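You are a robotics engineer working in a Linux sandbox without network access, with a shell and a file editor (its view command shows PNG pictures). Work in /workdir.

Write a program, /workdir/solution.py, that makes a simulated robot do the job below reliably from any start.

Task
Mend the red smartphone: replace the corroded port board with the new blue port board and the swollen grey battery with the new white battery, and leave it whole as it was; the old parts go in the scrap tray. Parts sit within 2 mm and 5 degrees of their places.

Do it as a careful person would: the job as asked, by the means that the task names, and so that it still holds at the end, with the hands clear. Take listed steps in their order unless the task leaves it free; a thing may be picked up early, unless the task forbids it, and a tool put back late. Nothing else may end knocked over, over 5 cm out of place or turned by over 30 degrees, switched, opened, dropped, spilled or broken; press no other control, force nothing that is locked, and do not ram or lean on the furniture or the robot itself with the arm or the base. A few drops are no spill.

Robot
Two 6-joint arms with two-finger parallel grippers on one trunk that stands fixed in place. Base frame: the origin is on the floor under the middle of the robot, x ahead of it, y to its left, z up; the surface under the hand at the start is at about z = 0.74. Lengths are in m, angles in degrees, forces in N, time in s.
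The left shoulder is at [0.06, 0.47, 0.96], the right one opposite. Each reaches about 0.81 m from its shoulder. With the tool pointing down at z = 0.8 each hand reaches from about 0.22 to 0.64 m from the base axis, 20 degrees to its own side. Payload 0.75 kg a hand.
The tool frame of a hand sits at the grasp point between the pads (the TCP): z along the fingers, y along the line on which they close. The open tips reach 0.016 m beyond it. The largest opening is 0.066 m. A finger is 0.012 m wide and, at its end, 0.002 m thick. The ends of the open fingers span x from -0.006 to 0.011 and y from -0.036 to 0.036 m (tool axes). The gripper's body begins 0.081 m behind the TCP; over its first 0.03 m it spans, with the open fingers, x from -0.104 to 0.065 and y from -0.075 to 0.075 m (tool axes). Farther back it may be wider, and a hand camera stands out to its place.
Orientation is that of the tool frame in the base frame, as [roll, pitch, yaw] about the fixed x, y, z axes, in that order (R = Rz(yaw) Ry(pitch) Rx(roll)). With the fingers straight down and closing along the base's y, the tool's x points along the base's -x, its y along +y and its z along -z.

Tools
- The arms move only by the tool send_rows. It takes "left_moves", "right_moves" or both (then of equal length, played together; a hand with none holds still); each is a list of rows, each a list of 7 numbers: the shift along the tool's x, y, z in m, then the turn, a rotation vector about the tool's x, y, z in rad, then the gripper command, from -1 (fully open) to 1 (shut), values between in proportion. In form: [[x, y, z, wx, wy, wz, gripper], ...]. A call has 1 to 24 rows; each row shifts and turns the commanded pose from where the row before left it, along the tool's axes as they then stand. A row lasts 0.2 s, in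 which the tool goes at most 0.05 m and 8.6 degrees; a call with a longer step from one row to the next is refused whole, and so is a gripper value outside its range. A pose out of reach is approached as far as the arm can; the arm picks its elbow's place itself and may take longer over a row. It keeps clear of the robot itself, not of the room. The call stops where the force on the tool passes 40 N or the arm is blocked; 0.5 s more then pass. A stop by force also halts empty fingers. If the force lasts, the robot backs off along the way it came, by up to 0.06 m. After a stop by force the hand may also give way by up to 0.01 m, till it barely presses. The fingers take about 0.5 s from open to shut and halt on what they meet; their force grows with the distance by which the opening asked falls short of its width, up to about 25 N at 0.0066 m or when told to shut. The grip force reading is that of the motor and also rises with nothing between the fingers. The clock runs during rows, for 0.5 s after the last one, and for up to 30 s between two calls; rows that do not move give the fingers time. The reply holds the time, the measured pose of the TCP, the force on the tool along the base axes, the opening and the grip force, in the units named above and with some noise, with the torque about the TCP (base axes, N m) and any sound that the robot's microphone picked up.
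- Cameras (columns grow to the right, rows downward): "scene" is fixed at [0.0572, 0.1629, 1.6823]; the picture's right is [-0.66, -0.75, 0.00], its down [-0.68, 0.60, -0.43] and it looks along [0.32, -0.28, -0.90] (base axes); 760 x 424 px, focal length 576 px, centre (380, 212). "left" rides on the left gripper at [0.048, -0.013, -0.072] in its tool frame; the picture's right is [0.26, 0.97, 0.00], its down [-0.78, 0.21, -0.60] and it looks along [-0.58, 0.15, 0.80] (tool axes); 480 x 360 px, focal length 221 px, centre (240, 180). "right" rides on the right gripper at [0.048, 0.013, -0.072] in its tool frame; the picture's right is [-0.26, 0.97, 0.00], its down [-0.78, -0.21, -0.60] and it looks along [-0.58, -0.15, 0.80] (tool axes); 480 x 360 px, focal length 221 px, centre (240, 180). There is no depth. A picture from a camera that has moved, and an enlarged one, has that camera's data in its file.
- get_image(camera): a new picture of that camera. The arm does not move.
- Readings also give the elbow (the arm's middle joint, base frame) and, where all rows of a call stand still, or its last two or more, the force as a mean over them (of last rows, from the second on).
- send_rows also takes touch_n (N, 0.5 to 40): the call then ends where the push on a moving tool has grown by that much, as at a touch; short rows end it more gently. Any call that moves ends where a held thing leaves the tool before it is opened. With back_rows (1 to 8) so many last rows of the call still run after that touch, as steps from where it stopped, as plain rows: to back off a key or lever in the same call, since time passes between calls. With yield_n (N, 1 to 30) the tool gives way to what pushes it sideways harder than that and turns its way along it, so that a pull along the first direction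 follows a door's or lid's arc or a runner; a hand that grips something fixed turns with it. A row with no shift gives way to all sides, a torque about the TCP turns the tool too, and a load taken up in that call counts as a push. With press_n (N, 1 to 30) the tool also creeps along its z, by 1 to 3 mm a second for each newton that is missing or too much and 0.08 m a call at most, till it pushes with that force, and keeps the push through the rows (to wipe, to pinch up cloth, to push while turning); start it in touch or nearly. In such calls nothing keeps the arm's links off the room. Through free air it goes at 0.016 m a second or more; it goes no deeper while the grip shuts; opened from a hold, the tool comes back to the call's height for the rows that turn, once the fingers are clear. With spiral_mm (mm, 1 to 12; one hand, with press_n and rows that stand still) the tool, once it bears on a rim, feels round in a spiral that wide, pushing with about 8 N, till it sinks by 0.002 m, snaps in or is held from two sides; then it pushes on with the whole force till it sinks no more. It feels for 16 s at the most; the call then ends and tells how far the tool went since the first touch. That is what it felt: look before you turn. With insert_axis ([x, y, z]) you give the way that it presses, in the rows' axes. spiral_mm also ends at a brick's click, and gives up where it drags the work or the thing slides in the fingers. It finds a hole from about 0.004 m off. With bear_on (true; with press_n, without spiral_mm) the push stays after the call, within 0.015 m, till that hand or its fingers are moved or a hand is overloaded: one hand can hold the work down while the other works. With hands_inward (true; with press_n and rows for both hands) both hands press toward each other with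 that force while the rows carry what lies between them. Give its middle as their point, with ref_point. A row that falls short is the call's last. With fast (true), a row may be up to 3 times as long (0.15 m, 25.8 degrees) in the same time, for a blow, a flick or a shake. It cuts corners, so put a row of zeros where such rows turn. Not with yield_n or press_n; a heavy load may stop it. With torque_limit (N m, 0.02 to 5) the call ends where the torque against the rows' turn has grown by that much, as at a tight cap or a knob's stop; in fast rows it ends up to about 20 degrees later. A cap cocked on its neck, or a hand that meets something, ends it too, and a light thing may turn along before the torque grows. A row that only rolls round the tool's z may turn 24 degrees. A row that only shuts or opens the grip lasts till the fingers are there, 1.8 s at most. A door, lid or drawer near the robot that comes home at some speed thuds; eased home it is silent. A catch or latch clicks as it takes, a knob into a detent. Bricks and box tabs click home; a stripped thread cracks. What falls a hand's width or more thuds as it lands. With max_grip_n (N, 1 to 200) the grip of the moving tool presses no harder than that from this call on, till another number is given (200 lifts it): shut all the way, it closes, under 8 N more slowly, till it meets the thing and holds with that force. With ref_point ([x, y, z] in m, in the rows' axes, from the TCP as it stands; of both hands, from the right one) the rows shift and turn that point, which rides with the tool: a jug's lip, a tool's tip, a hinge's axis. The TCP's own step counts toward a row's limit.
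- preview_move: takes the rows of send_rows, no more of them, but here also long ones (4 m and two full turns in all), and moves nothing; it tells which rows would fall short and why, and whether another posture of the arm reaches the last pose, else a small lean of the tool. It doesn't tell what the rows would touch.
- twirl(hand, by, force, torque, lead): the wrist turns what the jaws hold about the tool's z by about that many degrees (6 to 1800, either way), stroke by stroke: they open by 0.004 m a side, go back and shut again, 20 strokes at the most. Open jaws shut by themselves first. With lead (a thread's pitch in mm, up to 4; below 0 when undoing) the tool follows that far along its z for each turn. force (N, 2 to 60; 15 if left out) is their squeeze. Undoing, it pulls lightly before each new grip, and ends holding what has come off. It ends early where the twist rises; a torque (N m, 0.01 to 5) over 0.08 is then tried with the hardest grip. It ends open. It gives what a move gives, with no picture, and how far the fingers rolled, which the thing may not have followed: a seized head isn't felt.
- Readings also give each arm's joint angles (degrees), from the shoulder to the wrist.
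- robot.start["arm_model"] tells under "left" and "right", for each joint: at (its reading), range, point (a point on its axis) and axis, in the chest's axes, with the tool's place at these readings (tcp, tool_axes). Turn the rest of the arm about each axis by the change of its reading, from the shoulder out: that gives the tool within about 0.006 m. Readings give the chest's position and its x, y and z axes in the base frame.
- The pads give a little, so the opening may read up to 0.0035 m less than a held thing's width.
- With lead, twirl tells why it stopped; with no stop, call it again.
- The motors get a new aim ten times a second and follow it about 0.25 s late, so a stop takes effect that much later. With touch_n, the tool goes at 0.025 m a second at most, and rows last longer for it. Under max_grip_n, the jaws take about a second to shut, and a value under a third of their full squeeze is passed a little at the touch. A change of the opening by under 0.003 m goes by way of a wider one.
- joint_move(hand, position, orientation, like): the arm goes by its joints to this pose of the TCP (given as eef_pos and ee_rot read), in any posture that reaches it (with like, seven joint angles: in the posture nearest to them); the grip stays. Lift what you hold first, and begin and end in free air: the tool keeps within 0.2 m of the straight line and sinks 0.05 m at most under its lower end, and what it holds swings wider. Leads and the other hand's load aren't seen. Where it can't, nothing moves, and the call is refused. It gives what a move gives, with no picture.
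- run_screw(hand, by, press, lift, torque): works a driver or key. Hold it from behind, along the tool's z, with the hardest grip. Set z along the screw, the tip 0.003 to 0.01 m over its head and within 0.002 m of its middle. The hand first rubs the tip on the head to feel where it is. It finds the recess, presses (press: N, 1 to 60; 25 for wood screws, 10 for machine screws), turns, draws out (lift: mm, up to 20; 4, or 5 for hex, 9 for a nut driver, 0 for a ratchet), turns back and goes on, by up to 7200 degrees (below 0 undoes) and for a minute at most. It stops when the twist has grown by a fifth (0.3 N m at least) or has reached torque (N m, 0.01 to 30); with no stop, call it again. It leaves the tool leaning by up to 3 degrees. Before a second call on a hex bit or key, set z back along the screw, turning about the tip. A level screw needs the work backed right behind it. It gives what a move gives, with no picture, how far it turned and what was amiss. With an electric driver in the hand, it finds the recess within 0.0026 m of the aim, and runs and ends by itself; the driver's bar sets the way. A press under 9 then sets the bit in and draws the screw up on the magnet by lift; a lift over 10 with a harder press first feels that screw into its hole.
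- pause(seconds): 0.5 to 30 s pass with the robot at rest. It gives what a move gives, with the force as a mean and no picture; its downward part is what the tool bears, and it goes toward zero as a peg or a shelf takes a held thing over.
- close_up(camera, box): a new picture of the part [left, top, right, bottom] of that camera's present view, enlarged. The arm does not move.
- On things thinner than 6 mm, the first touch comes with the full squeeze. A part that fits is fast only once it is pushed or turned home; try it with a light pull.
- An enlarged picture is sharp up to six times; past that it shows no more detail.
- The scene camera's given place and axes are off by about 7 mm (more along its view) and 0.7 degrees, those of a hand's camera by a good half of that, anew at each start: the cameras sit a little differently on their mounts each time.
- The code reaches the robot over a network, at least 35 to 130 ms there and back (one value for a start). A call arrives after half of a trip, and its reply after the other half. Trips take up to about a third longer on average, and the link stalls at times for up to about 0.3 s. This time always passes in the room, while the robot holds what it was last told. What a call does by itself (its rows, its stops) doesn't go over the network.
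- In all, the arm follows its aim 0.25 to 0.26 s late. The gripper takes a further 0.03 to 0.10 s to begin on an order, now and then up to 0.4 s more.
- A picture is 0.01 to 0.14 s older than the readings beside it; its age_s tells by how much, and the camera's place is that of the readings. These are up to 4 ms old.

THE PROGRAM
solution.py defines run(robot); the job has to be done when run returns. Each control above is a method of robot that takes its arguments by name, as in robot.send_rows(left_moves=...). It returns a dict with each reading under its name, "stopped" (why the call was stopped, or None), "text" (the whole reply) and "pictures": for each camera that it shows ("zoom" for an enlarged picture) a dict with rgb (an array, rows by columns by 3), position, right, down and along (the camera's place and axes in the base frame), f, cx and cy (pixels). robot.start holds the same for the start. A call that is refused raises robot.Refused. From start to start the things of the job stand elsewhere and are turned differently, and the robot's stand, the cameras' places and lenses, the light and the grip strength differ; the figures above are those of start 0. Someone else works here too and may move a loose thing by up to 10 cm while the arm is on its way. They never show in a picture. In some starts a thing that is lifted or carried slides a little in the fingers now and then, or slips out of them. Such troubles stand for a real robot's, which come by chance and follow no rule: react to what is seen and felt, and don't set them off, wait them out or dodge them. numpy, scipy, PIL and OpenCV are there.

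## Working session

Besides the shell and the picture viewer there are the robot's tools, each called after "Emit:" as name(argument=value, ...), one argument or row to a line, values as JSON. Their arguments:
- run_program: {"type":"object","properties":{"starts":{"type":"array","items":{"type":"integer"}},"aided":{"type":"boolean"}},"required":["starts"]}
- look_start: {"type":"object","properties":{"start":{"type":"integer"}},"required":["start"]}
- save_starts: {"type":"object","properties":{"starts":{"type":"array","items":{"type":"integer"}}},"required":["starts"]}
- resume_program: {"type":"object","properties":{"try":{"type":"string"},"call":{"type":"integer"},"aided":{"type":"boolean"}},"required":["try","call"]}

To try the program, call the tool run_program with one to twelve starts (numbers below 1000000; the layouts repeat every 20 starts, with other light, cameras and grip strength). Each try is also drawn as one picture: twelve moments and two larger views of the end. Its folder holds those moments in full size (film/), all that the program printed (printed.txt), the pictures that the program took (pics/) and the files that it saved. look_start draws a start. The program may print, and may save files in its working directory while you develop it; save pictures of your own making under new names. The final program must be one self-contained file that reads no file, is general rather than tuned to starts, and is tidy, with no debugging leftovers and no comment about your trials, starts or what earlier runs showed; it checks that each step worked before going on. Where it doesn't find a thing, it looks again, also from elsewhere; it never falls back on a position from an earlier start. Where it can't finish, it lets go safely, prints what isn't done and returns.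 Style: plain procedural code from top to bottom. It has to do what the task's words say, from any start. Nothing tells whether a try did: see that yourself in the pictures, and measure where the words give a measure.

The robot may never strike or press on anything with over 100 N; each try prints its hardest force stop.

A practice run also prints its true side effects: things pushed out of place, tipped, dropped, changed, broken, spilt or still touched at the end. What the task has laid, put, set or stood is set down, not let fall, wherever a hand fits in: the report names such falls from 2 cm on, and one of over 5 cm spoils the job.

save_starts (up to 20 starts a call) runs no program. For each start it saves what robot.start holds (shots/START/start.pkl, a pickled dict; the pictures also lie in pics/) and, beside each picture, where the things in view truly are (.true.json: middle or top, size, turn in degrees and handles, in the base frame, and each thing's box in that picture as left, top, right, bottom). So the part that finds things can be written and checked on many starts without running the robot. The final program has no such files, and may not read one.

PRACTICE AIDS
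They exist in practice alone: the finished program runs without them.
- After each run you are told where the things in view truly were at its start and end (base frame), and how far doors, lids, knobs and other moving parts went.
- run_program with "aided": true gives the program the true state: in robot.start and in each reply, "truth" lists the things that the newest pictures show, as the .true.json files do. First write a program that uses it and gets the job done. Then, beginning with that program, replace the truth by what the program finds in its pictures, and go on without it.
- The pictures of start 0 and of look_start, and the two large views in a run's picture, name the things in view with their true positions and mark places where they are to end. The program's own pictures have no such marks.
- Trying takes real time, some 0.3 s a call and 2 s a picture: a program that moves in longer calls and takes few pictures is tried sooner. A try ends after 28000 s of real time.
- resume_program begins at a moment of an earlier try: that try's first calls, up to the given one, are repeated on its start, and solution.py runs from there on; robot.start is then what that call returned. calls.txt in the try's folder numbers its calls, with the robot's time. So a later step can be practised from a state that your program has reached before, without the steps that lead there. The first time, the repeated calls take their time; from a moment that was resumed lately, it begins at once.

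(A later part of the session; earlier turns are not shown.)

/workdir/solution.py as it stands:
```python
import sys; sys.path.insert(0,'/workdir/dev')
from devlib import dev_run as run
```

```bash
cd /workdir; cat src/e_things.py src/g_job.py
```

```text
# ---------------------------------------------------------------- the things of the job

def make_thing(name, size, rim, tint, marks, place, corner=2.0, solids=None,
               seat=None, aside=None, depth=0.0, snaps=False, share=0.5):
    """A thing's frame lies in the middle of its underside.

    `rim` is the profile of its sides as (inset, height) and `marks` are edges on it.
    A part has a `seat` in the phone and a spot `aside` on the mat; `depth` is how far
    over its underside the fingers end, and `snaps` whether it latches in its seat.
    It counts as seen when more than this `share` of its edges is found."""
    half_x, half_y, height = size
    return SimpleNamespace(
        name=name, half_x=half_x, half_y=half_y, height=height, rim=rim, tint=tint, corner=corner,
        marks=np.vstack(marks + [np.zeros((0, 12))]), place=flat(*place), depth=depth,
        seat=seat and flat(*seat), aside=aside and flat(*aside), snaps=snaps, latched=snaps,
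        solids=solids or [((-half_x, -half_y, 0), size)], share=share, face=None, lost=False, failed=[])


def make_board(name, place, aside, tint, dark):
    marks = [rectangle(-4.7, 0, 2.8, 3.2, 4.3, REDDER if tint[1] > 0 else WARMER, 0.6, 1.5),
             rectangle(5.0, 6.0, 2.3, 1.35, 4.45, dark, 0.6, 1.5),
             rectangle(3.55, -5.0, 2.3, 2.0, 2.0, dark, 0.6, 1.5)]
    for s in (-1, 1):
        marks += [circle(0, 17 * s, 1.6, 3.2, (0.9, 0, -0.4)),
                  rectangle(0, 22.95 * s, 2.8, 5.45, 2.5, (0.9, 0, -0.2), 0.6, 1.5)]
    return make_thing(name, (8, 26, 2.8), [(0.2, 0.8), (0.2, 1.6)], tint, marks, place,
                      seat=BOARD_SEAT, aside=aside, depth=-0.6)


def make_battery(name, place, aside):
    marks = [rectangle(-2.15, 0, 5, 27.7, 24.4, LIGHTER, 2)]
    marks += [rectangle(28.1, y, 5, 1.5, 1.4, WARMER, 0.4, 1.0, "NLR") for y in (4.6, 8.3, 12)]
    return make_thing(name, (30.5, 25, 5), [], DARKER, marks, place, seat=BATTERY_SEAT, aside=aside, depth=-0.3)


def make_things():
    """Everything at the place where the mat's outlines and the phone's build let one expect it."""
    frame = [rectangle(-69.5, 0, 22.9, 7.5, 19.8, LIGHTER, 1.5, 2, "LR"),
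             rectangle(-4.5, 0, 24.55, 31.4, 22, LIGHTER, 1.5, 2.5, "FLR"),
             rectangle(-47, 0, 24.55, 8.8, 22, LIGHTER, 1.5, 2, "FLR"),
             rectangle(47.1, -10.7, 31.3, 8.6, 13.5, LIGHTER, 2, 2.5),
             rectangle(33.7, 14.3, 31.35, 5.4, 9.0, LIGHTER, 2, 2.5)]
    body = [((-87.5, -44.5, 0), (87.5, 44.5, 9.4)), ((-76, -19, 0), (76, 19, 21)),
            ((-61, -30, 19), (61, 30, 22.5)), ((27, -27, 22), (59, 27, 31)), ((-59.5, -27, 22), (-56.3, 27, 31)),
            ((-38.1, -22, 22), (-36.1, 22, 27.4)), ((-56, -22, 22), (27, 22, 23.6))]
    tray = [((-54.6, -64.6, 0), (54.6, 64.6, 2.5))]
    tray += [((-54.6, y - 2, 0), (54.6, y + 2, 16.6)) for y in (-62.6, 62.6)]
    tray += [((x - 2, -64.6, 0), (x + 2, 64.6, 16.6)) for x in (-52.6, 52.6)]
    return SimpleNamespace(
        phone=make_thing("phone", (88, 45, 9.6), [(0.1, 6), (0, 9.15), (1.0, 9.95)], (0.4, -0.3, -0.5), frame,
                         (0, 0), corner=6, solids=body),
        tray=make_thing("scrap tray", (55, 65, 17.6), [(0, 0), (0, 17)], WARMER, [], (35, 215),
                        corner=12, solids=tray),
        cover=make_thing("back cover", (61.8, 29.85, 9.8), [(0.5, 0), (0, 8.4), (0.95, 9.6)], REDDER,
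                         [circle(49.8, 15, 9.9, 4.75, (-0.2, 0.6, 0.6), 24)], COVER_SEAT,
                         corner=8, seat=COVER_SEAT, aside=COVER_SPOT, depth=1.5, snaps=True),
        speaker=make_thing("speaker bar", (8, 26, 3.1), [], DARKER,
                           [rectangle(0, 0, 3.1, 5.88, 11.52, LIGHTER, 1.5, 0.7)], SPEAKER_SEAT,
                           seat=SPEAKER_SEAT, aside=SPEAKER_REST, depth=0.2, snaps=True, share=0.9),
        old_board=make_board("corroded port board", BOARD_SEAT, RELAY_SPOT, (-0.5, 1, -0.5), (0, -1, 0)),
        new_board=make_board("new port board", BOARD_REST, BOARD_REST, (0, -1, 0.5), (0, -0.2, -0.8)),
        old_battery=make_battery("swollen battery", BATTERY_SEAT, RELAY_SPOT),
        new_battery=make_battery("new battery", BATTERY_REST, BATTERY_REST))


def edges_of(thing, eye):
    """A thing's marks and outline as they are seen from `eye`, a point in its frame."""
    edges = [thing.marks]
    for side, half, toward in (("F", thing.half_x, eye[0]), ("N", thing.half_x, -eye[0]),
                               ("L", thing.half_y, eye[1]), ("R", thing.half_y, -eye[1])):
        if thing.rim:
            inset, z = max(thing.rim, key=lambda p: (half - p[0] - toward) / (eye[2] - p[1]))
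            edges.append(rectangle(0, 0, z, thing.half_x - inset, thing.half_y - inset, thing.tint,
                                   thing.corner, 2.5, side))
    edges = np.vstack(edges)
    own = [box(pose(-eye), low, high) for low, high in thing.solids] if thing.seat is None else []
    return edges[~hidden(edges[:, :3] - eye, own)]


def corners_of(thing, z=0.0):
    return apply(thing.place, [(x * thing.half_x, y * thing.half_y, z) for x in (-1, 1) for y in (-1, 1)])


def top_of(thing):
    return corners_of(thing, thing.height)[:, 2].max()


def place_of(arm, thing):
    return tip_of(arm) @ arm.grip if thing is arm.held else thing.place


def occluders(arm, but=None):
    """The solids that may hide an edge, in the camera's frame."""
    to_camera = inv(camera_at(arm, arm.q))
    return finger_solids(arm) + [box(to_camera @ place_of(arm, thing), low, high)
                                 for thing in vars(arm.things).values() if thing is not but
                                 for low, high in thing.solids]


def plan_view(view, matrix, xs, ys, z):
    """A grid of points on one level of a frame, in the camera's frame, and their colours."""
    points = apply(matrix, np.stack(np.meshgrid(xs, ys, [z], indexing="ij"), -1)[:, :, 0])
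    pixels = np.clip(project(view, points), -9, 999).astype(np.float32)
    return points, cv2.remap(view.rgb, pixels, None, cv2.INTER_LINEAR, borderMode=cv2.BORDER_REPLICATE)


def tones_of(rgb):
    """Log brightness and the three colours' shares."""
    light = rgb.mean(-1, keepdims=True) + 10
    return np.concatenate([np.log(light), (rgb + 10) / light - 1], -1)


def face_of(view, thing, matrix, solids):
    """The tones of a part's top in cells of 1 mm; NaN where it is not in plain view."""
    xs, ys = (np.arange(1.5 - int(half), int(half) - 1) for half in (thing.half_x, thing.half_y))
    points, colours = plan_view(view, matrix, xs, ys, thing.height)
    points = points.reshape(-1, 3)
    face = tones_of(cv2.GaussianBlur(colours, (0, 0), 0.8))
    face[(hidden(points, solids) | ~in_view(view, points)).reshape(face.shape[:2])] = np.nan
    return face


def likeness(first, second):
    """How alike two faces are in colour and fine pattern; 1 at best."""
    shown = ~np.isnan(first + second)[..., 0]
    if shown.mean() < 0.4:
        return 0.0
    patterns = []
    for face in (first, second):
        around = (cv2.GaussianBlur(np.where(shown, face[..., 0], 0), (0, 0), 5)[shown]
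                  / cv2.GaussianBlur(shown.astype(np.float32), (0, 0), 5)[shown])
        pattern = np.c_[np.tanh(10 * (face[shown][:, 0] - around)), 1.5 * face[shown][:, 1:]].ravel()
        patterns.append(pattern / (np.linalg.norm(pattern) + 1e-9))
    return float(patterns[0] @ patterns[1])


def matching_place(arm, thing, around):
    """The place near `around`, level or tilted, at which the newest picture best shows a part's face.

    Poses are rows of the top's middle, its tilt vector and its turn. Many are drawn
    at random, and the best one of each neighbourhood is then improved step by step."""
    random = np.random.default_rng(0)
    to_camera = inv(camera_at(arm, arm.q))
    frame = to_camera @ level(around, 0)
    picture = tones_of(cv2.GaussianBlur(arm.lens.rgb, (0, 0), 1.2))
    cells = random.permutation(np.argwhere(~np.isnan(thing.face[..., 0])))[:120]
    wanted = thing.face[tuple(cells.T)]
    rim = rectangle(0, 0, 0, thing.half_x, thing.half_y, LINE, 2, np.hypot(thing.half_x, thing.half_y) / 7)
    points = np.vstack([np.c_[cells + 0.5 - np.array(thing.face.shape[:2]) / 2, np.zeros(len(cells))],
                        rim[:, :3] + 2.5 * rim[:, 6:9], rim[:, :3] - 2.5 * rim[:, 6:9]])

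    def rotations(poses):
        return (Rotation.from_rotvec(poses[:, 3:] * (1, 1, 0)).as_matrix()
                @ Rotation.from_rotvec(poses[:, 3:] * (0, 0, 1)).as_matrix())

    def match(poses):
        axes, middles = frame[:3, :3] @ rotations(poses), apply(frame, poses[:, :3])
        pixels = project(arm.lens, points @ axes.transpose(0, 2, 1) + middles[:, None]).astype(np.float32)
        seen, inner, outer = np.split(cv2.remap(picture, pixels, None, cv2.INTER_LINEAR),
                                      [len(cells), len(cells) + len(rim)], 1)
        shade, known = (tones[..., 0] - tones[..., 0].mean(-1, keepdims=True) for tones in (seen, wanted))
        score = (0.7 * shade @ known / (np.linalg.norm(shade, axis=1) + 0.3) / np.linalg.norm(known)
                 + np.minimum(np.abs(inner - outer).mean(2) / 0.3, 1).mean(1)
                 - 2.5 * np.abs(seen - wanted)[..., 1:].mean((1, 2)) - 0.2 * np.abs((seen - wanted)[..., 0].mean(1)))
        facing = -(axes[:, :, 2] * middles).sum(1) / np.linalg.norm(middles, axis=1)
        return np.where((facing > 0.3) & (np.abs(poses[:, 2] - 22) < 22) & (np.hypot(*poses.T[3:5]) < 1.2), score, -9)

    poses = random.normal(size=(150000, 6)) * (45, 45, 0, 0.45, 0.45, 0.45)
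    poses[:, 2] = random.uniform(2, 40, len(poses))
    poses[::2, 3:5] *= 0.2
    poses = poses[np.argsort(-np.concatenate([match(part) for part in np.split(poses, 15)]))]
    poses = poses[np.sort(np.unique(np.round(poses[:, :2] / 10), axis=0, return_index=True)[1])[:120]]
    for scale in np.geomspace(1, 0.12, 16):
        steps = random.normal(size=(len(poses), 80, 7)) * (2, 2, 2, 0.12, 0.12, 0.07, 0.04) * scale
        steps[..., :3] += steps[..., 6:] * (poses[:, None, :3] - inv(frame)[:3, 3])
        steps[:, 0] = 0
        trials = poses[:, None] + steps[..., :6]
        poses = trials[np.arange(len(poses)), match(trials.reshape(-1, 6)).reshape(len(poses), -1).argmax(1)]
    poses = poses[np.argsort(-match(poses))[:40]]
    places = [level(around, 0) @ pose(middle, rotation) @ flat(0, 0, -thing.height)
              for middle, rotation in zip(poses[:, :3], rotations(poses))]
    return max(places, key=lambda place: likeness(
        face_of(arm.lens, thing, to_camera @ place, finger_solids(arm)), thing.face))


def likely_poses(view, thing, guess, radius, turns, count):
    """Slide and turn a thing's edges in its own plane; the poses that match the picture best."""
    edges = edges_of(thing, inv(guess)[:3, 3])
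    size = np.hypot(thing.half_x, thing.half_y)
    cell = float(np.clip(size / 40, 0.7, 1.5))
    inner, rim = int(radius / cell), int(size / cell) + 12
    steps = np.arange(-inner - rim, inner + rim + 1) * cell
    plan = cv2.GaussianBlur(plan_view(view, guess, steps, steps, thing.height)[1], (0, 0), 1.1)
    slopes = np.concatenate(np.gradient(plan, axis=(0, 1)), 2) / (plan.max(2, keepdims=True) + 15)
    eye = inv(guess)[:3, 3]
    edges[:, :2] = eye[:2] + (edges[:, :2] - eye[:2]) * (eye[2] - thing.height) / (eye[2] - edges[:, 2:3])
    edges = edges[::len(edges) // 100 + 1]
    stride = np.degrees(2 * cell / size)
    yaws = np.arange(-int(turns / stride), int(turns / stride) + 1) * stride
    scores = np.zeros((len(yaws), 2 * inner + 1, 2 * inner + 1), np.float32)
    for score, yaw in zip(scores, yaws):
        for sample in placed(flat(0, 0, 0, yaw), edges):
            row, column = np.clip(np.round(sample[:2] / cell).astype(int), -rim, rim) + rim
            window = slopes[row:row + len(score), column:column + len(score)]
            score += np.clip(window @ np.outer(sample[6:8], sample[9:]).ravel().astype(np.float32), -0.03, 0.06)
    poses = []
    for _ in range(count):
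        index, row, column = np.unravel_index(scores.argmax(), scores.shape)
        poses.append(guess @ flat((row - inner) * cell, (column - inner) * cell, 0, yaws[index]))
        scores[max(0, index - 4):index + 5, max(0, row - 4):row + 5, max(0, column - 4):column + 5] = -np.inf
    return poses


def ends_and_sides(edges):
    """How many of a thing's edge samples run across its length, and how many along it."""
    return (edges[:, 6:8] ** 2).sum(0)


def measure(arm, thing, expected, spread, radius=6, turns=8, count=2, least=(8, 15)):
    """Fit a thing near its expected pose in the newest picture; the fit with its `place`, or None.

    Both its ends and its sides must match, with at `least` so many samples.
    A part that is not plainly where it was must also have the face that it had.
    If the arm creeps while it looks, it looks again."""
    camera = camera_at(arm, arm.q)
    solids = occluders(arm, thing)
    twins = [place_of(arm, other) for other in vars(arm.things).values()
             if other is not thing and other.height == thing.height]
    tries = []
    for guess in [inv(camera) @ expected] + likely_poses(arm.lens, thing, inv(camera) @ expected, radius, turns, count):
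        if all(np.linalg.norm(gap(camera @ guess, twin)[:3]) > 12 for twin in twins):
            edges = edges_of(thing, inv(guess)[:3, 3])
            tries.append((fit([arm.lens], edges, guess, spread, [2.5, 1.5, 1.0], solids), guess, edges))
    if not tries:
        return None
    found, guess, edges = max(tries, key=lambda entry: entry[0].good * entry[0].share)
    points = apply(found.pose, edges[:, :3])
    points = points[in_view(arm.lens, points) & ~hidden(points, solids)]
    if found.share > 0.25 and len(points) and (np.ptp(project(arm.lens, points), axis=0) < (330, 240)).all():
        close = zoom(arm, points)
        if arm.ready and np.linalg.norm(gap(close.pose, arm.lens.pose)[:3]) > 0.45:
            take_reading(arm, arm.robot.pause(seconds=0.5))
            locate(arm)
            return measure(arm, thing, expected, spread, radius, turns, count, least)
        found = fit([close], edges, guess, spread, [1.5, 1.0, 0.6, 0.5], solids, start=found.pose)
    found.place = camera @ found.pose
    arm.seen = found
    if found.share < thing.share:
        return None
    if (ends_and_sides(found.edges) < np.maximum(least, 0.4 * ends_and_sides(found.tried) - 4)).any():
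        return None
    if thing.seat is not None and thing is not arm.held:
        found.face = face_of(arm.lens, thing, found.pose, solids)
        unmoved = found.share > 0.8 and found.good > 60 and np.linalg.norm(gap(found.place, thing.place)[:3]) < 2.5
        if thing.face is not None and not unmoved and likeness(found.face, thing.face) < 0.5:
            return None
    return found
# ---------------------------------------------------------------- the job

def target_of(things, thing, where):
    if where == "in the phone":
        return things.phone.place @ thing.seat
    if where == "in the tray":
        return level(things.tray.place, TRAY_FLOOR) @ flat(14 if thing is things.old_battery else -31, 0)
    return next(free_spots(things, thing))


def is_there(things, thing, where):
    if where == "in the phone":
        across, height, angle = seat_miss(things, thing, thing.place)
        return is_seated(thing, across, height, angle) and (not thing.snaps or thing.latched and height < 0.7)
    if where == "in the tray":
        return lies_in(things, things.tray, thing)
    return thing.place[2, 3] < REST_TOP + 3 and tilt_of(thing.place) < 5 and has_room(things, thing, thing.place)


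def finish(arm, thing, where):
    """Press a latching part home in its seat, or make sure of the tray around an old part.

    Tells whether the part is then where it belongs."""
    things = arm.things
    across, height, angle = seat_miss(things, thing, thing.place)
    if where == "in the phone" and thing.snaps and across < 2 and abs(height) < 1.8 and angle < 5:
        press_home(arm, thing)
        if not see(arm, thing):
            find(arm, thing)
    if where == "in the tray" and lies_in(things, things.tray, thing):
        place = thing.place
        find(arm, things.tray)
        thing.place = place
    return is_there(things, thing, where)


def effort(thing, arm, hold):
    """How awkward a hold is: slanted, tight, shallow, narrow, off the middle, failed before, with the other arm."""
    return (180 - tilt_of(resting(thing) @ hold.pose) - (hold.opening - hold.span) + 3 * hold.depth
            + 15 * (hold.span < 20) + 0.7 * abs(hold.way[1]) + 12 * (not hold.plain)
            + 15 * thing.failed.count(hold.way) + 5 * arm.parked)


def plan(arms, thing, target):
    """The arm and the hold for moving a part, and a spot on the way if it needs a second hold."""
    things = arms[0].things
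    options = [(arm, hold) for hold in holds_for(things, thing) for arm in arms
               if gets_to(arm, hold.pose, resting(thing))]
    options.sort(key=lambda option: effort(thing, *option))
    for arm, hold in options:
        if hold.plain and thing.failed.count(hold.way) < 3 and gets_to(arm, hold.pose, target):
            return arm, hold, None
    for spot in free_spots(things, thing):
        if any(gets_to(arm, hold_of(0, 20), shifted(spot, y=-6 * arm.sign), target) for arm in arms):
            for arm, hold in options:
                if gets_to(arm, hold.pose, spot):
                    return arm, hold, spot
    require(False, f"no hand gets to the {thing.name}")


def transfer(arms, thing, where, troubled):
    """Move a part once, and tell whether it is then seen to be where it belongs.

    After trouble the working arm first looks where the part is."""
    things = arms[0].things
    arm = next(arm for arm in arms if not arm.parked)
    if not troubled:
        arm, hold, _ = plan(arms, thing, target_of(things, thing, where))
        arm.lean = hold.lean
    arm.latch = thing if thing.snaps else things.speaker
    take_over(arm)
    if troubled and where == "in the phone" and not thing.lost:
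        find(arm, things.phone)
    find(arm, thing)
    if finish(arm, thing, where):
        return True
    chosen, hold, spot = plan(arms, thing, target_of(things, thing, where))
    if chosen is not arm:
        return False
    arm.lean = hold.lean
    pick_up(arm, thing, hold)
    sunk = -(hold.pose @ arm.grip)[2, 3]
    if spot is not None:
        set_down(arm, spot)
    elif where != "in the phone":
        if where == "in the tray":
            find(arm, things.tray)
        set_down(arm, target_of(things, thing, where))
    elif sunk > 0.3 * thing.height + 0.4 and has_room(things, thing, thing.place):
        print(f"the {thing.name} hangs low in the fingers; taking it anew")
        set_down(arm, resting(thing))
    else:
        put_in(arm, hold)
    if not see(arm, thing):
        find(arm, thing)
    return finish(arm, thing, where)


def calm(arms):
    """Bring the working arm back to an empty hand in free air."""
    for arm in arms:
        for _ in range(3):
            try:
                if not arm.parked:
                    recover(arm)
                break
            except (RuntimeError, arm.robot.Refused) as trouble:
                print(f"the {arm.side} hand is not free yet: {trouble}")


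def bring(arms, thing, where):
    """Move a part until it is where it belongs, mending what goes wrong on the way."""
    troubled = False
    for _ in range(16):
        try:
            if transfer(arms, thing, where, troubled):
                return True
            troubled = False
        except (RuntimeError, arms[0].robot.Refused) as trouble:
            print(f"trouble with the {thing.name}: {trouble}")
            troubled = True
            calm(arms)
            if any(arm.held for arm in arms):
                break
    return False


def run(robot):
    things = make_things()
    left, right = arms = [make_arm(robot, side, things) for side in ("left", "right")]
    left.other, right.other = right, left
    steps = [(things.cover, "aside"), (things.old_battery, "in the tray"),
             (things.speaker, "aside"), (things.old_board, "in the tray"),
             (things.new_board, "in the phone"), (things.speaker, "in the phone"),
             (things.new_battery, "in the phone"), (things.cover, "in the phone")]
    try:
        for arm in arms:
            park(arm)
        find_mat(right)
        take_over(right)
        left.mat = right.mat @ inv(twist(right.errors[6:12]))
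        while steps and bring(arms, *steps[0]):
            thing, _ = steps.pop(0)
            if thing is things.new_battery and not things.speaker.latched:
                steps.insert(0, (things.speaker, "in the phone"))
        for arm in arms:
            if not arm.parked and not arm.held:
                park(arm)
    except (RuntimeError, robot.Refused) as trouble:
        print(f"stopping: {trouble}")
    for thing, where in steps:
        print(f"not done: the {thing.name} is not {where}")
    if not steps:
        print("the phone is mended and the old parts are in the scrap tray")
```

```bash
cd /workdir; cat src/f_moves.py
```

```text
# ---------------------------------------------------------------- getting about

def within_reach(arm, tip):
    """The pose itself, or one near it that the arm gets to: ahead of its stand, or toward its shoulder."""
    toward = apply(inv(arm.mat), arm.points[1])[:2] - tip[:2, 3]
    toward *= 5 / np.linalg.norm(toward)
    for _ in range(120):
        if not clears_stand(arm, tip):
            tip = shifted(tip, 5)
        elif not (reaches(arm, tip) and keeps_over_mat(tip)):
            tip = shifted(tip, *toward)
        else:
            break
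    return tip


def keeps_over_mat(tip):
    """Whether the gripper's body stays above the things and short of the leaflet beyond the mat."""
    corners = apply(tip, [(x, y, -97) for x in (-106, 63) for y in (-75, 75)])
    return (corners[:, 0] < 145 + 0.35 * corners[:, 2]).all() and corners[:, 2].min() > 28


def travel(arm, goal, height=TRAVEL_HEIGHT):
    """Go to a pose by way of a height at which the fingers and their load clear everything."""
    here = tip_of(arm)
    way = gap(goal, here)
    if np.linalg.norm(way[:2]) > 6 or np.linalg.norm(way[3:]) > 0.25:
        if here[2, 3] < height - 3:
            move(arm, at_height(here, height), 10)
        if goal[2, 3] < height:
            move(arm, at_height(goal, height))
            locate(arm)
    move(arm, goal, 30 if goal[2, 3] >= height else 10)


def park(arm):
    if arm.mat is not None and tip_of(arm)[2, 3] < 100:
        move(arm, within_reach(arm, at_height(tip_of(arm), 110)))
    anchor(arm, downward(270, arm.sign * 320, 1000))
    arm.parked = True


def find_mat(arm):
    """Find where the mat lies: roughly by the red cover in its middle, then by its lines."""
    cover = arm.things.cover
    arm.parked = False
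    for x, y in ((330, -50), (300, 30), (400, -120), (300, -150), (400, 20), (250, -50)):
        arm.mat = flat(x + 70, y, MAT_LEVEL)
        move(arm, within_reach(arm, downward(-70, 0, 170)))
        take_picture(arm)
        seen = measure(arm, cover, cover.place, spread_of(10, 5), 130, 40, 6)
        if seen:
            arm.mat = arm.mat @ level(seen.place, 0)
            move(arm, within_reach(arm, downward(-70, 0, 170)))
            if locate(arm):
                return
    require(False, "the phone was not found")


def calibrate(arm):
    """Learn the arm's errors from several views of the mat, then where its fingers are."""
    seen = 0
    for x, y, z, lean, yaw in ((-70, 30, 170, 0, 0), (-90, 120, 130, 10, -15), (-30, 150, 110, 0, 15),
                               (-110, 60, 150, 15, 0), (-60, 180, 160, 0, -25), (-50, 80, 120, 5, 20)):
        if seen < 3:
            move(arm, within_reach(arm, downward(x, y * arm.sign, z, lean, yaw * arm.sign)))
            seen += locate(arm)
    require(seen >= 2, "the mat's lines were not recognised")
    for x, y, z in ((-70, 190, 70), (-90, 250, 60), (-80, 100, 90)):
        move(arm, within_reach(arm, downward(x, y * arm.sign, z)))
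        locate(arm)
        if calibrate_fingers(arm):
            arm.ready = True
            return
    require(False, "the fingers were not recognised")


def take_over(arm):
    """Make this the working arm, with the other one out of its way."""
    if not arm.other.parked:
        park(arm.other)
    arm.parked = False
    if not arm.ready:
        calibrate(arm)


# ---------------------------------------------------------------- finding things

def seat_miss(things, thing, place):
    """How far a part is from its seat: across and in height (mm), and in angle (degrees)."""
    miss = untwist(inv(things.phone.place @ thing.seat) @ place)
    return np.hypot(*miss[:2]), miss[2], np.degrees(np.linalg.norm(miss[3:]))


def lies_in(things, holder, thing):
    """Whether a part lies in the phone, at or near its seat, or in the tray."""
    if thing.seat is None:
        return False
    if holder is things.phone:
        across, height, angle = seat_miss(things, thing, thing.place)
        return across < 6 and abs(height) < 9 and angle < 20
    return holder is things.tray and (np.abs(apply(inv(holder.place), corners_of(thing))) < (54, 64, 15)).all()


def floor_under(place):
    return 0.0 if (np.abs(place[:2, 3]) < MAT_HALF).all() else TABLE_TOP


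def note_place(things, thing, place):
    """Note where a thing is; what lies in it goes with it."""
    for part in vars(things).values():
        if lies_in(things, thing, part):
            part.place = place @ inv(thing.place) @ part.place
    thing.place = place


def follow_phone(arm):
    """Locate the hand, and follow the phone, whose holder stands loose on the mat.

    Where only its long sides show, its place along its length is kept."""
    locate(arm)
    phone = arm.things.phone
    spread = spread_of((1, 1, 0.5), (0.2, 0.2, 0.5))
    seen = measure(arm, phone, level(phone.place, 0), spread, 0, 0, 0, least=(0, 12))
    if not seen or seen.share < 0.8:
        seen = measure(arm, phone, level(phone.place, 0), spread, 12, 8, 3, least=(20, 12)) or seen
    if seen:
        along = 0 if ends_and_sides(seen.edges)[0] > 20 else untwist(inv(seen.place) @ phone.place)[0]
        note_place(arm.things, phone, seen.place @ flat(along, 0))
    return bool(seen)


def see(arm, thing, doubt=1.0):
    """Look at a thing that should be where it was. Tells whether it is."""
    things = arm.things
    if thing is things.phone:
        return follow_phone(arm)
    if lies_in(things, things.phone, thing):
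        follow_phone(arm)
    else:
        locate(arm)
    seen = measure(arm, thing, thing.place, spread_of((3, 3, 1.5 * doubt), (2 * doubt, 2 * doubt, 5)))
    if seen:
        note_place(things, thing, seen.place)
        if thing.seat is not None and thing.face is None and seen.share > 0.7:
            thing.face = seen.face
    return bool(seen)


def search(arm, thing, around):
    """Look for a thing all over the newest picture; the fit with its `place`, or None.

    A part is sought by its face and by its edges, and the closed phone by its cover.
    Past a load, a glimpse has to do."""
    things = arm.things
    spread = spread_of((4, 4, 7), (8, 8, 6))
    if thing is things.phone and things.cover is not arm.held and lies_in(things, thing, things.cover):
        seen = measure(arm, things.cover, level(around, COVER_SEAT[2]), spread, 130, 90, 8)
        if seen:
            seen.place = level(seen.place, 0)
        return seen
    seen = thing.face is not None and measure(arm, thing, matching_place(arm, thing, around), spread, 0, 0, 0)
    return seen or measure(arm, thing, level(around, 3), spread, 130, 90, 8, (6, 6) if arm.held else (8, 15))


def go_look(arm, x, y, z):
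    """Go to a place to look from. A load is kept level, low and over the mat."""
    if arm.held:
        limit = np.subtract(MAT_HALF, 35)
        view = pose((*np.clip((x, y), -limit, limit), TRAVEL_HEIGHT), inv(arm.grip)[:3, :3])
    else:
        view = downward(x, y, z, arm.lean)
    travel(arm, within_reach(arm, view))


def visit(arm, thing, doubt=1.0):
    """Go over to a thing and look at it. Tells whether it is where it was."""
    x, y = thing.place[:2, 3]
    go_look(arm, x - max(0, thing.half_x - 40), y, max(top_of(thing) + 17, 45))
    return see(arm, thing, doubt)


def find(arm, thing):
    """Bring a thing's place up to date. If it has moved, search for it from all around.

    A find is checked from close by, unless it is clear and only the other arm can get there."""
    things = arm.things
    if not thing.lost:
        if visit(arm, thing):
            return
        if lies_in(things, things.phone, thing) and not follow_phone(arm):
            find(arm, things.phone)
            if visit(arm, thing):
                return
    print(f"the {thing.name} is not where it was; searching")
    lost_at = thing.place
    for x, y, z in ((-30, 0, 90), (-70, 50, 90), (-70, -50, 90), (20, 70, 90), (20, -70, 90), (-120, 0, 110),
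                    (50, 0, 70), (-20, 130, 70), (-20, -130, 70)):
        go_look(arm, lost_at[0, 3] + x, lost_at[1, 3] + y, z)
        locate(arm)
        seen = search(arm, thing, shifted(lost_at, x + 30, y))
        if seen:
            note_place(things, thing, seen.place)
            lies = floor_under(thing.place) - 8 < corners_of(thing)[:, 2].min() < FRAME_TOP + 6
            afar = not arm.held and not reaches(arm, downward(*thing.place[:2, 3], TRAVEL_HEIGHT, arm.lean))
            if lies and (visit(arm, thing, 4) or afar and seen.share > 0.75):
                thing.lost = False
                return
            note_place(things, thing, lost_at)
    require(False, f"the {thing.name} was not found")


def holding(arm):
    return -4 < arm.width - arm.span < 1.5


def see_in_hand(arm):
    """Measure in the newest picture how the held part sits between the fingers."""
    thing = arm.held
    require(holding(arm), f"the {thing.name} slipped out of the fingers")
    seen = measure(arm, thing, place_of(arm, thing), spread_of((3, 1, 2), (1.5, 5, 1.5)))
    if seen:
        arm.grip = inv(tip_of(arm)) @ seen.place
    return bool(seen)


# ---------------------------------------------------------------- room for parts and fingers

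def obstacles(things, but):
    """The table, the mat, its rests and all things but one, as solids in the mat frame."""
    solids = [box(pose(), (-a, -b, -99), (a, b, top)) for a, b, top in ((999, 999, TABLE_TOP), (*MAT_HALF, 0))]
    solids += [box(flat(x, y), (-a, -b, 0), (a, b, REST_TOP - 0.5)) for x, y, a, b in RESTS]
    return solids + [box(thing.place, low, high) for thing in vars(things).values() if thing is not but
                     for low, high in thing.solids]


def touches(points, solids):
    return any((points @ planes[:, :3].T < planes[:, 3]).all(1).any() for planes in solids)


def has_room(things, thing, place):
    """Whether a part at this place lies on the mat, with room for the fingers all around."""
    a, b = thing.half_x + 8, thing.half_y + 8
    points = apply(place, [(x, y, 2) for x in np.linspace(-a, a, int(a / 3)) for y in np.linspace(-b, b, int(b / 3))])
    return (np.abs(points[:, :2]) < MAT_HALF).all() and not touches(points, obstacles(things, thing))


def free_spots(things, thing):
    """Places where a part can be laid, the nearest to its own spot first."""
    spots = [flat(x, y) for x in range(-100, 61, 10) for y in range(-260, 261, 10)]
    spots.sort(key=lambda spot: np.linalg.norm(spot[:2, 3] - thing.aside[:2, 3]))
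    return (spot for spot in [thing.aside] + spots if has_room(things, thing, spot))


def resting(thing):
    """A part's place, without the little tilt or the dip into the floor that is only noise."""
    place = level(thing.place) if tilt_of(thing.place) < 4 else thing.place
    return at_height(place, max(place[2, 3], floor_under(place)))


def hold_of(depth, lean, yaw=0, offset=0):
    """A pose of the fingertips in a part's frame."""
    return flat(0, 0, 0, yaw) @ downward(offset, 0, depth + FINGER_HALF * np.sin(np.radians(lean)), lean)


def holds_for(things, thing):
    """The ways to take a part as it lies: the plain ones by the middle of its sides first."""
    solids = obstacles(things, thing)
    tilted = tilt_of(resting(thing)) > 1
    sides = [(0, thing.half_x, 2 * thing.half_y)] + [(yaw, thing.half_y, 2 * thing.half_x) for yaw in (90, -90)]
    ways = [(yaw, share * (half - 4), span) for share in (0, 0.5, -0.5, 1, -1) for yaw, half, span in sides]
    for play in (11, 5, 2.5):
        for yaw, offset, span in ways:
            opening = min(span + play, FULL_OPENING)
            fingers = [(x * (FINGER_HALF + FINGER_TAPER * z), s * y, 0.4 - z)
                       for x in (-1, 0, 1) for s in (-1, 1) for z in (0, 3, 6, 10, 15, 21, 28)
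                       for y in np.linspace(span / 2 + 1.2, opening / 2 + FINGER_END + FINGER_SLOPE * z, 4)]
            plain = not (yaw or offset or tilted)
            depths = np.arange(thing.depth - (0 if plain else 1.2), thing.height - 1.3, 0.4)
            for lean in range(0, 26, 4) if span < opening - 2 else ():
                for depth in depths:
                    hold = hold_of(depth, lean, yaw, offset)
                    if not touches(apply(resting(thing) @ hold, fingers), solids):
                        yield SimpleNamespace(pose=hold, span=span, opening=opening, lean=lean, depth=depth,
                                              way=(yaw, offset), plain=plain)
                        break


def gets_to(arm, hold, *places):
    """Whether the arm can take this hold of a part at all these places, within the wrist's range."""
    tips = [place @ hold for place in places]
    return all(reaches(arm, tip) and clears_stand(arm, tip) and keeps_over_mat(tip)
               and -120 < yaw_of(tip) * arm.sign < 102 for tip in tips)


# ---------------------------------------------------------------- picking and placing

def pick_up(arm, thing, hold):
    """Take a part by its sides, lift it out and see how it sits in the hand."""
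    def over(z):
        return resting(thing) @ flat(0, 0, z) @ hold.pose

    thing.failed.append(hold.way)
    set_opening(arm, hold.opening)
    planned = thing.place
    travel(arm, over(thing.height + 4), TRAVEL_HEIGHT if hold.plain else max(TRAVEL_HEIGHT, top_of(thing) + 15))
    require(see(arm, thing) and np.linalg.norm(gap(thing.place, planned)[:3]) < 4,
            f"the {thing.name} is no longer where it was")
    settle(arm, over(thing.height + 3), 0.8, 1.5, 0.8)
    move(arm, over(0), 3, learn=False)
    settle(arm, over(0), 1.5, 0.5, 1.5, tries=8)
    tip = tip_of(arm)
    miss = untwist(inv(over(0)) @ tip)
    require(np.linalg.norm(miss[:2]) < 3 and (-0.3 * thing.height if hold.plain else -3) < miss[2] < 1.2,
            f"the fingers did not get down beside the {thing.name}")
    arm.held, arm.span, arm.grip = thing, hold.span, inv(tip @ flat(0, -miss[1])) @ resting(thing)
    set_opening(arm, hold.span - 10)
    if not -2.2 < arm.width - hold.span < 1.5:
        let_go(arm)
        require(False, f"the fingers did not close squarely on the {thing.name}")

    start = tip_of(arm)
    move(arm, shifted(start, z=8), 3, learn=False)
    aim = arm.aim
    for force in range(3, 20, 3):
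        if tip_of(arm)[2, 3] < start[2, 3] + 4.5:
            bear(arm, aim, force)
    if tip_of(arm)[2, 3] < start[2, 3] + 4.5:
        move(arm, start, 3, learn=False)
        let_go(arm)
        require(False, f"the {thing.name} does not come out")
    move(arm, shifted(start, z=16), 8)
    thing.failed.clear()
    if tilt_of(thing.place) > 8:
        move(arm, level(thing.place, max(thing.place[2, 3] + 16, TRAVEL_HEIGHT)) @ inv(arm.grip), 8)
    locate(arm)
    see_in_hand(arm)


def let_go(arm):
    """Take the arm's strain off the part, open the fingers and draw them up clear of it."""
    thing, here = arm.held, tip_of(arm)
    thing.place = here @ arm.grip
    arm.held = None
    bear(arm, led(arm, arm.q), -1.5)
    set_opening(arm, arm.span + 9)
    move(arm, shifted(here, z=thing.height + 14), 5, learn=False)


def set_down(arm, target):
    """Lay the held part down at a level place."""
    travel(arm, shifted(target, z=7) @ inv(arm.grip))
    locate(arm)
    see_in_hand(arm)
    goal = target @ inv(arm.grip)
    settle(arm, shifted(goal, z=4), 1.2, 2.0, 1.5)
    for sink in (1, 2, 3):
        move(arm, shifted(goal, z=-sink), 3, learn=False)
        if gap(tip_of(arm), goal)[2] < 1.2:
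            break
    require(holding(arm), f"the {arm.held.name} slipped out of the fingers")
    let_go(arm)


def watch(arm):
    """Measure the phone and the held part in one picture; how far the part is from its seat."""
    follow_phone(arm)
    require(see_in_hand(arm), f"the {arm.held.name} is not seen in the hand")
    return seat_miss(arm.things, arm.held, place_of(arm, arm.held))


def is_seated(thing, across, height, angle):
    return across < (2.0 if thing.latched else 1.4) and abs(height) < 1.1 and angle < 5


def push_in(arm):
    """Push the held part into its seat, harder only while it is seen to be on its way in."""
    aim = arm.aim
    for force in (3, 5, 8, 12):
        across, height, _ = watch(arm)
        if not arm.held.latched and (across > 1.8 or (force > 3 and (across > 1.2 or height > 1.6))):
            return False
        bear(arm, aim, -force)
        if is_seated(arm.held, *watch(arm)):
            return True
    return False


def put_in(arm, hold):
    """Bring the held part over its seat, feed it in and let it go there."""
    thing, phone = arm.held, arm.things.phone
    drop = FRAME_TOP + 1.2 - thing.seat[2, 3]
    thing.latched = False

    def goal(x, y, z):
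        return phone.place @ flat(x, y, z) @ thing.seat @ inv(arm.grip)

    travel(arm, goal(0, 0, drop + 7))
    if not follow_phone(arm):
        find(arm, phone)
        travel(arm, goal(0, 0, drop + 7))
    for x, y in ((0, 0), (0, 0), (0, 0), (0.7, 0), (-0.7, 0), (0, 0.7), (0, -0.7)):
        move(arm, goal(x, y, drop + 2), 4, learn=False)
        watch(arm)
        require(tilt_of(hold.pose @ arm.grip) < 10, f"the {thing.name} has turned in the fingers")
        settle(arm, goal(x, y, drop), 0.4, 0.7, 0.5, tries=20)
        move(arm, goal(x, y, -1.5), 2, learn=False)
        if push_in(arm):
            let_go(arm)
            return
        move(arm, goal(x, y, drop + 9), 4, learn=False)
    require(False, f"the {thing.name} does not go into its seat")


def press_home(arm, thing):
    """Press a seated part from above with the fingertips, so that its latch is sure to take."""
    def over(z):
        return thing.place @ hold_of(thing.height + z, leans[0], offset=FINGER_HALF)

    leans = [lean for lean in range(max(arm.lean, 8), 33, 4)
             if gets_to(arm, hold_of(thing.height, lean, offset=FINGER_HALF), thing.place)]
    if not leans:
        return
    set_opening(arm, 22)
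    travel(arm, over(5))
    settle(arm, over(3), 1.5, 1.5, 2.0)
    move(arm, over(-1.5), 2, learn=False)
    aim = arm.aim
    for force in (4, 9):
        bear(arm, aim, -force)
    thing.latched = abs(gap(tip_of(arm), over(0))[2]) < 2.5
    bear(arm, led(arm, arm.q), 0)
    move(arm, over(14), 5, learn=False)
    set_opening(arm, FULL_OPENING)


def recover(arm):
    """After trouble: note a part that is lost, rise, and lay down one that is still held."""
    thing = arm.held
    if thing and not holding(arm):
        place = place_of(arm, thing)
        if np.linalg.norm(gap(place, thing.place)[:3]) > 10:
            thing.place, thing.lost = place, True
        arm.held = None
        set_opening(arm, max(arm.width, arm.span) + 6)
    here = tip_of(arm)
    if here[2, 3] < TRAVEL_HEIGHT:
        move(arm, at_height(here, TRAVEL_HEIGHT), 5, learn=False)
    anchor(arm, forward(arm, arm.aim)[0])
    if arm.held:
        spots = (spot for spot in free_spots(arm.things, thing) if gets_to(arm, inv(arm.grip), spot))
        set_down(arm, next(spots, thing.place))
```

```bash
cd /workdir; cat dev/devlib.py; cat dev/build.py; grep -n "speaker" runs/030_start79/debug.txt | head -40
```

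```text
import glob,pickle,time
for _f in sorted(glob.glob('/workdir/src/*.py')): exec(compile(open(_f).read(),_f,'exec'),globals())
np.set_printoptions(precision=2,suppress=True,linewidth=170)
import builtins
DEBUG=[None]
def print(*a):
    if DEBUG[0] is None: return builtins.print(*a)
    builtins.print(*a,file=DEBUG[0],flush=True)
    if not str(a[0]).startswith((' ','=')): builtins.print(*a)
def strip(arm):
    return SimpleNamespace(**{k:v for k,v in vars(arm).items() if k not in('robot',)})
def draw(view,edges,T,col=(255,0,255),scale=1,im=None):
    if im is None:
        im=np.clip(view.rgb,0,255).astype('u1')
        if scale!=1: im=cv2.resize(im,None,fx=scale,fy=scale,interpolation=cv2.INTER_CUBIC)
    X=apply(T,edges[:,:3])
    for u in (project(view,X[X[:,2]>10])+.5)*scale-.5: cv2.circle(im,tuple(np.clip(np.round(u),-9999,9999).astype(int).tolist()),0 if scale==1 else 1,col,-1)
    return im
def show_pose(T): return np.r_[T[:3,3],Rotation.from_matrix(T[:3,:3]).as_euler('xyz',degrees=True)]
LAG=[]
_glide=glide
def glide(arm,path,learn=True,*a,**k):
    q0=arm.q.copy();r=_glide(arm,path,learn,*a,**k)
    LAG.append(dict(side=arm.side,q0=q0,path=np.array(path),q=arm.q.copy(),aim=arm.aim.copy(),learn=learn,held=arm.held is not None))
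    return r
class Spy:
    def __init__(s,robot): s._r=robot;s.start=robot.start;s.Refused=robot.Refused;s.truth={};s.n=0;s.pics=0;s.note(robot.start)
    def note(s,r):
        for t in r.get('truth') or []:
            if 'centre' in t: s.truth[t['name']]=t
    def __getattr__(s,n):
        f=getattr(s._r,n)
        def g(**k):
            r=f(**k);s.note(r);s.n+=1;s.pics+=n in('get_image','close_up')
            e=[l for l in r['text'].split('\n') if 'heard' in l or 'stopped' in l]
            if e: print(f'  !c{s.n}',e)
            return r
        return g
    def where(s,name):
        t=[v for k,v in s.truth.items() if name in k][0];c=np.array(s.truth['clamped phone']['centre'])*1000;c[2]=748
        return (np.array(t['centre'])*1000-c).round().tolist(),t['yaw']+90,t['tilt']
def extra(t): return [l for l in t.split('\n') if l.strip() and 'mean' not in l and not l.startswith(('left','right','clock','chest','truth'))]

LOG=[];SPY=[None]
_measure=measure;_zoom=zoom;_locate=locate;_take=take_reading
def pack(v): return SimpleNamespace(jpg=cv2.imencode('.png',np.clip(v.rgb,0,255).astype('u1'))[1],f=v.f,centre=v.centre)
def unpack(v): return SimpleNamespace(rgb=cv2.imdecode(v.jpg,1).astype("f4"),f=v.f,centre=v.centre,pose=np.eye(4))
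def freeze(arm):
    import copy
    d={k:v for k,v in vars(arm).items() if k not in('robot','other','lens','found','seen','things','held','latch')}
    d['places']={k:t.place.copy() for k,t in vars(arm.things).items()}
    d['faces']={k:t.face for k,t in vars(arm.things).items()}
    d['held']=[k for k,t in vars(arm.things).items() if t is arm.held]
    return d
def key_of(arm,thing): return [k for k,t in vars(arm.things).items() if t is thing][0]
ZOOMS=[];PACKED={}
def packed(v):
    if not hasattr(v,'p'): v.p=pack(v)
    return v.p
def zoom(arm,*a,**k):
    v=_zoom(arm,*a,**k);ZOOMS.append(v);return v
def measure(arm,thing,expected,spread,*a,**k):
    ZOOMS.clear();st=freeze(arm);arm.seen=SimpleNamespace(pose=np.eye(4),good=0,share=0);r=_measure(arm,thing,expected,spread,*a,**k)
    if SPY[0]:
        T=camera_at(arm,arm.q)
        LOG.append(dict(kind='measure',n=SPY[0].n,state=st,thing=key_of(arm,thing),expected=expected,spread=spread,args=a,lens=packed(arm.lens),zooms=[packed(z) for z in ZOOMS],T=T,pose=T@arm.seen.pose,good=arm.seen.good,share=arm.seen.share,ok=r is not None))
        print(f'   m{len(LOG)-1} c{SPY[0].n}',thing.name,'HELD' if thing is arm.held else '',r is not None,arm.seen.good,round(arm.seen.share,2),show_pose(T@arm.seen.pose),'like %.2f'%likeness(arm.seen.face,thing.face) if hasattr(arm.seen,'face') and thing.face is not None else '')
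    return r
def locate(arm):
    st=freeze(arm);t0=tip_of(arm);r=_locate(arm)
    if SPY[0]:
        LOG.append(dict(kind='locate',n=SPY[0].n,state=st,lens=packed(arm.lens),T=camera_at(arm,arm.q),good=arm.found.good,share=arm.found.share,ok=r))
        j=gap(tip_of(arm),t0)[:3]
        if not r or np.abs(j).max()>1: print(f'   l{len(LOG)-1} c{SPY[0].n}',arm.side,r,arm.found.good,round(arm.found.share,2),'jump',j,'tip',tip_of(arm)[:3,3])
    return r
def take_reading(arm,reply):
    _take(arm,reply)
    if SPY[0] and getattr(arm,'ready',0): TRACE.append((SPY[0].n,arm.side,show_pose(tip_of(arm)),arm.width,np.array(reply[arm.side+'_ft_force'])))
TRACE=[]
_transfer=transfer;_watch=watch;_bear=bear;_pick=pick_up
def transfer(arms,thing,where,troubled):
    print(f'== c{SPY[0].n}',thing.name,where);r=_transfer(arms,thing,where,troubled)
    print(f'=> c{SPY[0].n}',r,gap(thing.place,target_of(arms[0].things,thing,where))*[1,1,1,57,57,57]);return r
def watch(arm):
    r=_watch(arm);m=untwist(inv(arm.things.phone.place@arm.held.seat)@place_of(arm,arm.held))*[1,1,1,57,57,57]
    print(f'  w c{SPY[0].n}',m);return r
def bear(arm,aim,force):
    _bear(arm,aim,force);print(f'  bear c{SPY[0].n}',force)
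def pick_up(arm,thing,hold):
    print(f'  hold c{SPY[0].n}',arm.side,'lean',hold.lean,'open',hold.opening,'way',hold.way,hold.plain,hold.pose[:3,3])
    _pick(arm,thing,hold);print(f'  picked c{SPY[0].n}',inv(arm.grip)[:3,3],round(arm.width,1))
import os
DROP=float(open('/workdir/dev/drop.txt').read());_move=move;DROPPED=set();RNG=np.random.default_rng()
def move(arm,tip,*a,**k):
    if DROP and arm.held and np.linalg.norm(gap(tip,tip_of(arm))[:2])>60 and (arm.held.name,arm.held.place[2,3]>20) not in DROPPED:
        DROPPED.add((arm.held.name,arm.held.place[2,3]>20))
        if RNG.random()<DROP:
            _move(arm,between(tip_of(arm),tip,RNG.random()),*a,**k);print('TEST DROP',arm.held.name,tip_of(arm)[:3,3].round().tolist())
            set_opening(arm,arm.span+4);set_opening(arm,arm.span-10);require(False,'test drop')
    _move(arm,tip,*a,**k)
_run=run
def dev_run(robot):
    SPY[0]=Spy(robot);DEBUG[0]=open('debug.txt','w')
    try: _run(SPY[0])
    finally:
        pickle.dump(LOG,open('log.pkl','wb'));pickle.dump(LAG,open('lag.pkl','wb'));pickle.dump(TRACE,open('trace.pkl','wb'))
_press=press_home
def press_home(arm,thing):
    print(f'  press c{SPY[0].n}',np.array(seat_miss(arm.things,thing,thing.place)),thing.latched);_press(arm,thing);print(f'  pressed c{SPY[0].n}',thing.latched)
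FOOL=float(open('/workdir/dev/fool.txt').read());_bring=bring
def fool(things,t):
    a=RNG.uniform(0,2*np.pi);d=RNG.uniform(40,100);p=t.place
    new=shifted(p@flat(0,0,0,RNG.uniform(-25,25)),d*np.cos(a),d*np.sin(a))
    print('TEST FOOL',t.name,(new-p)[:2,3].round().tolist(),round(yaw_of(new)));note_place(things,t,new)
def bring(arms,thing,where):
    things=arms[0].things
    if FOOL:
        if where=='in the tray' and RNG.random()<FOOL: fool(things,things.tray)
        if where=='in the phone' and RNG.random()<FOOL: fool(things,thing)
        if RNG.random()<FOOL/6: fool(things,things.phone)
    return _bring(arms,thing,where)
import glob,re,sys
parts=[open(f).read().strip('\n') for f in sorted(glob.glob('/workdir/src/*.py'))]
text='\n\n\n'.join(parts)+'\n'
for a,b in (("    arm.seen = found\n",""),("    arm.found = found\n","")):
    assert a in text,a
    text=text.replace(a,b)
out=sys.argv[1] if len(sys.argv)>1 else '/workdir/solution.py'
open(out,'w').write(text)
compile(text,out,'exec')
import ast
tree=ast.parse(text)
names=[n.id for n in ast.walk(tree) if isinstance(n,ast.Name) and isinstance(n.ctx,ast.Load)]
for n in tree.body:
    if isinstance(n,ast.FunctionDef) and n.name not in names and n.name!='run': print('unused function',n.name)
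    if isinstance(n,ast.Assign):
        for t in ast.walk(n.targets[0]):
            if isinstance(t,ast.Name) and t.id not in names: print('unused constant',t.id)
for i,l in enumerate(text.split('\n')):
    if len(l)>120: print('long',i+1,len(l),l.strip()[:60])
print(len(text.split('\n')),'lines')
66:== c125 speaker bar aside
68:   m65 c128 speaker bar  True 84 1.0 [-47.43  -0.48  27.76   0.05   0.42   0.33] 
71:   m68 c132 speaker bar  True 84 1.0 [-47.39  -0.58  27.91   0.12   0.44   0.39] like 0.98
73:   m70 c141 speaker bar HELD True 84 1.0 [-47.65   0.32  42.37   0.53   0.66   0.18] 
75:   m73 c146 speaker bar HELD True 84 1.0 [-69.33 108.8   15.56  -0.15  -0.01  -0.02] 
77:   m75 c155 speaker bar  True 84 1.0 [-68.64 108.12   9.64  -0.21   0.43  -0.  ] like 0.92
79:== c155 speaker bar aside
80:   m77 c158 speaker bar  True 84 1.0 [-68.35 108.72   9.46  -0.05   0.5    0.04] like 0.83
382:not done: the speaker bar is not in the phone
```

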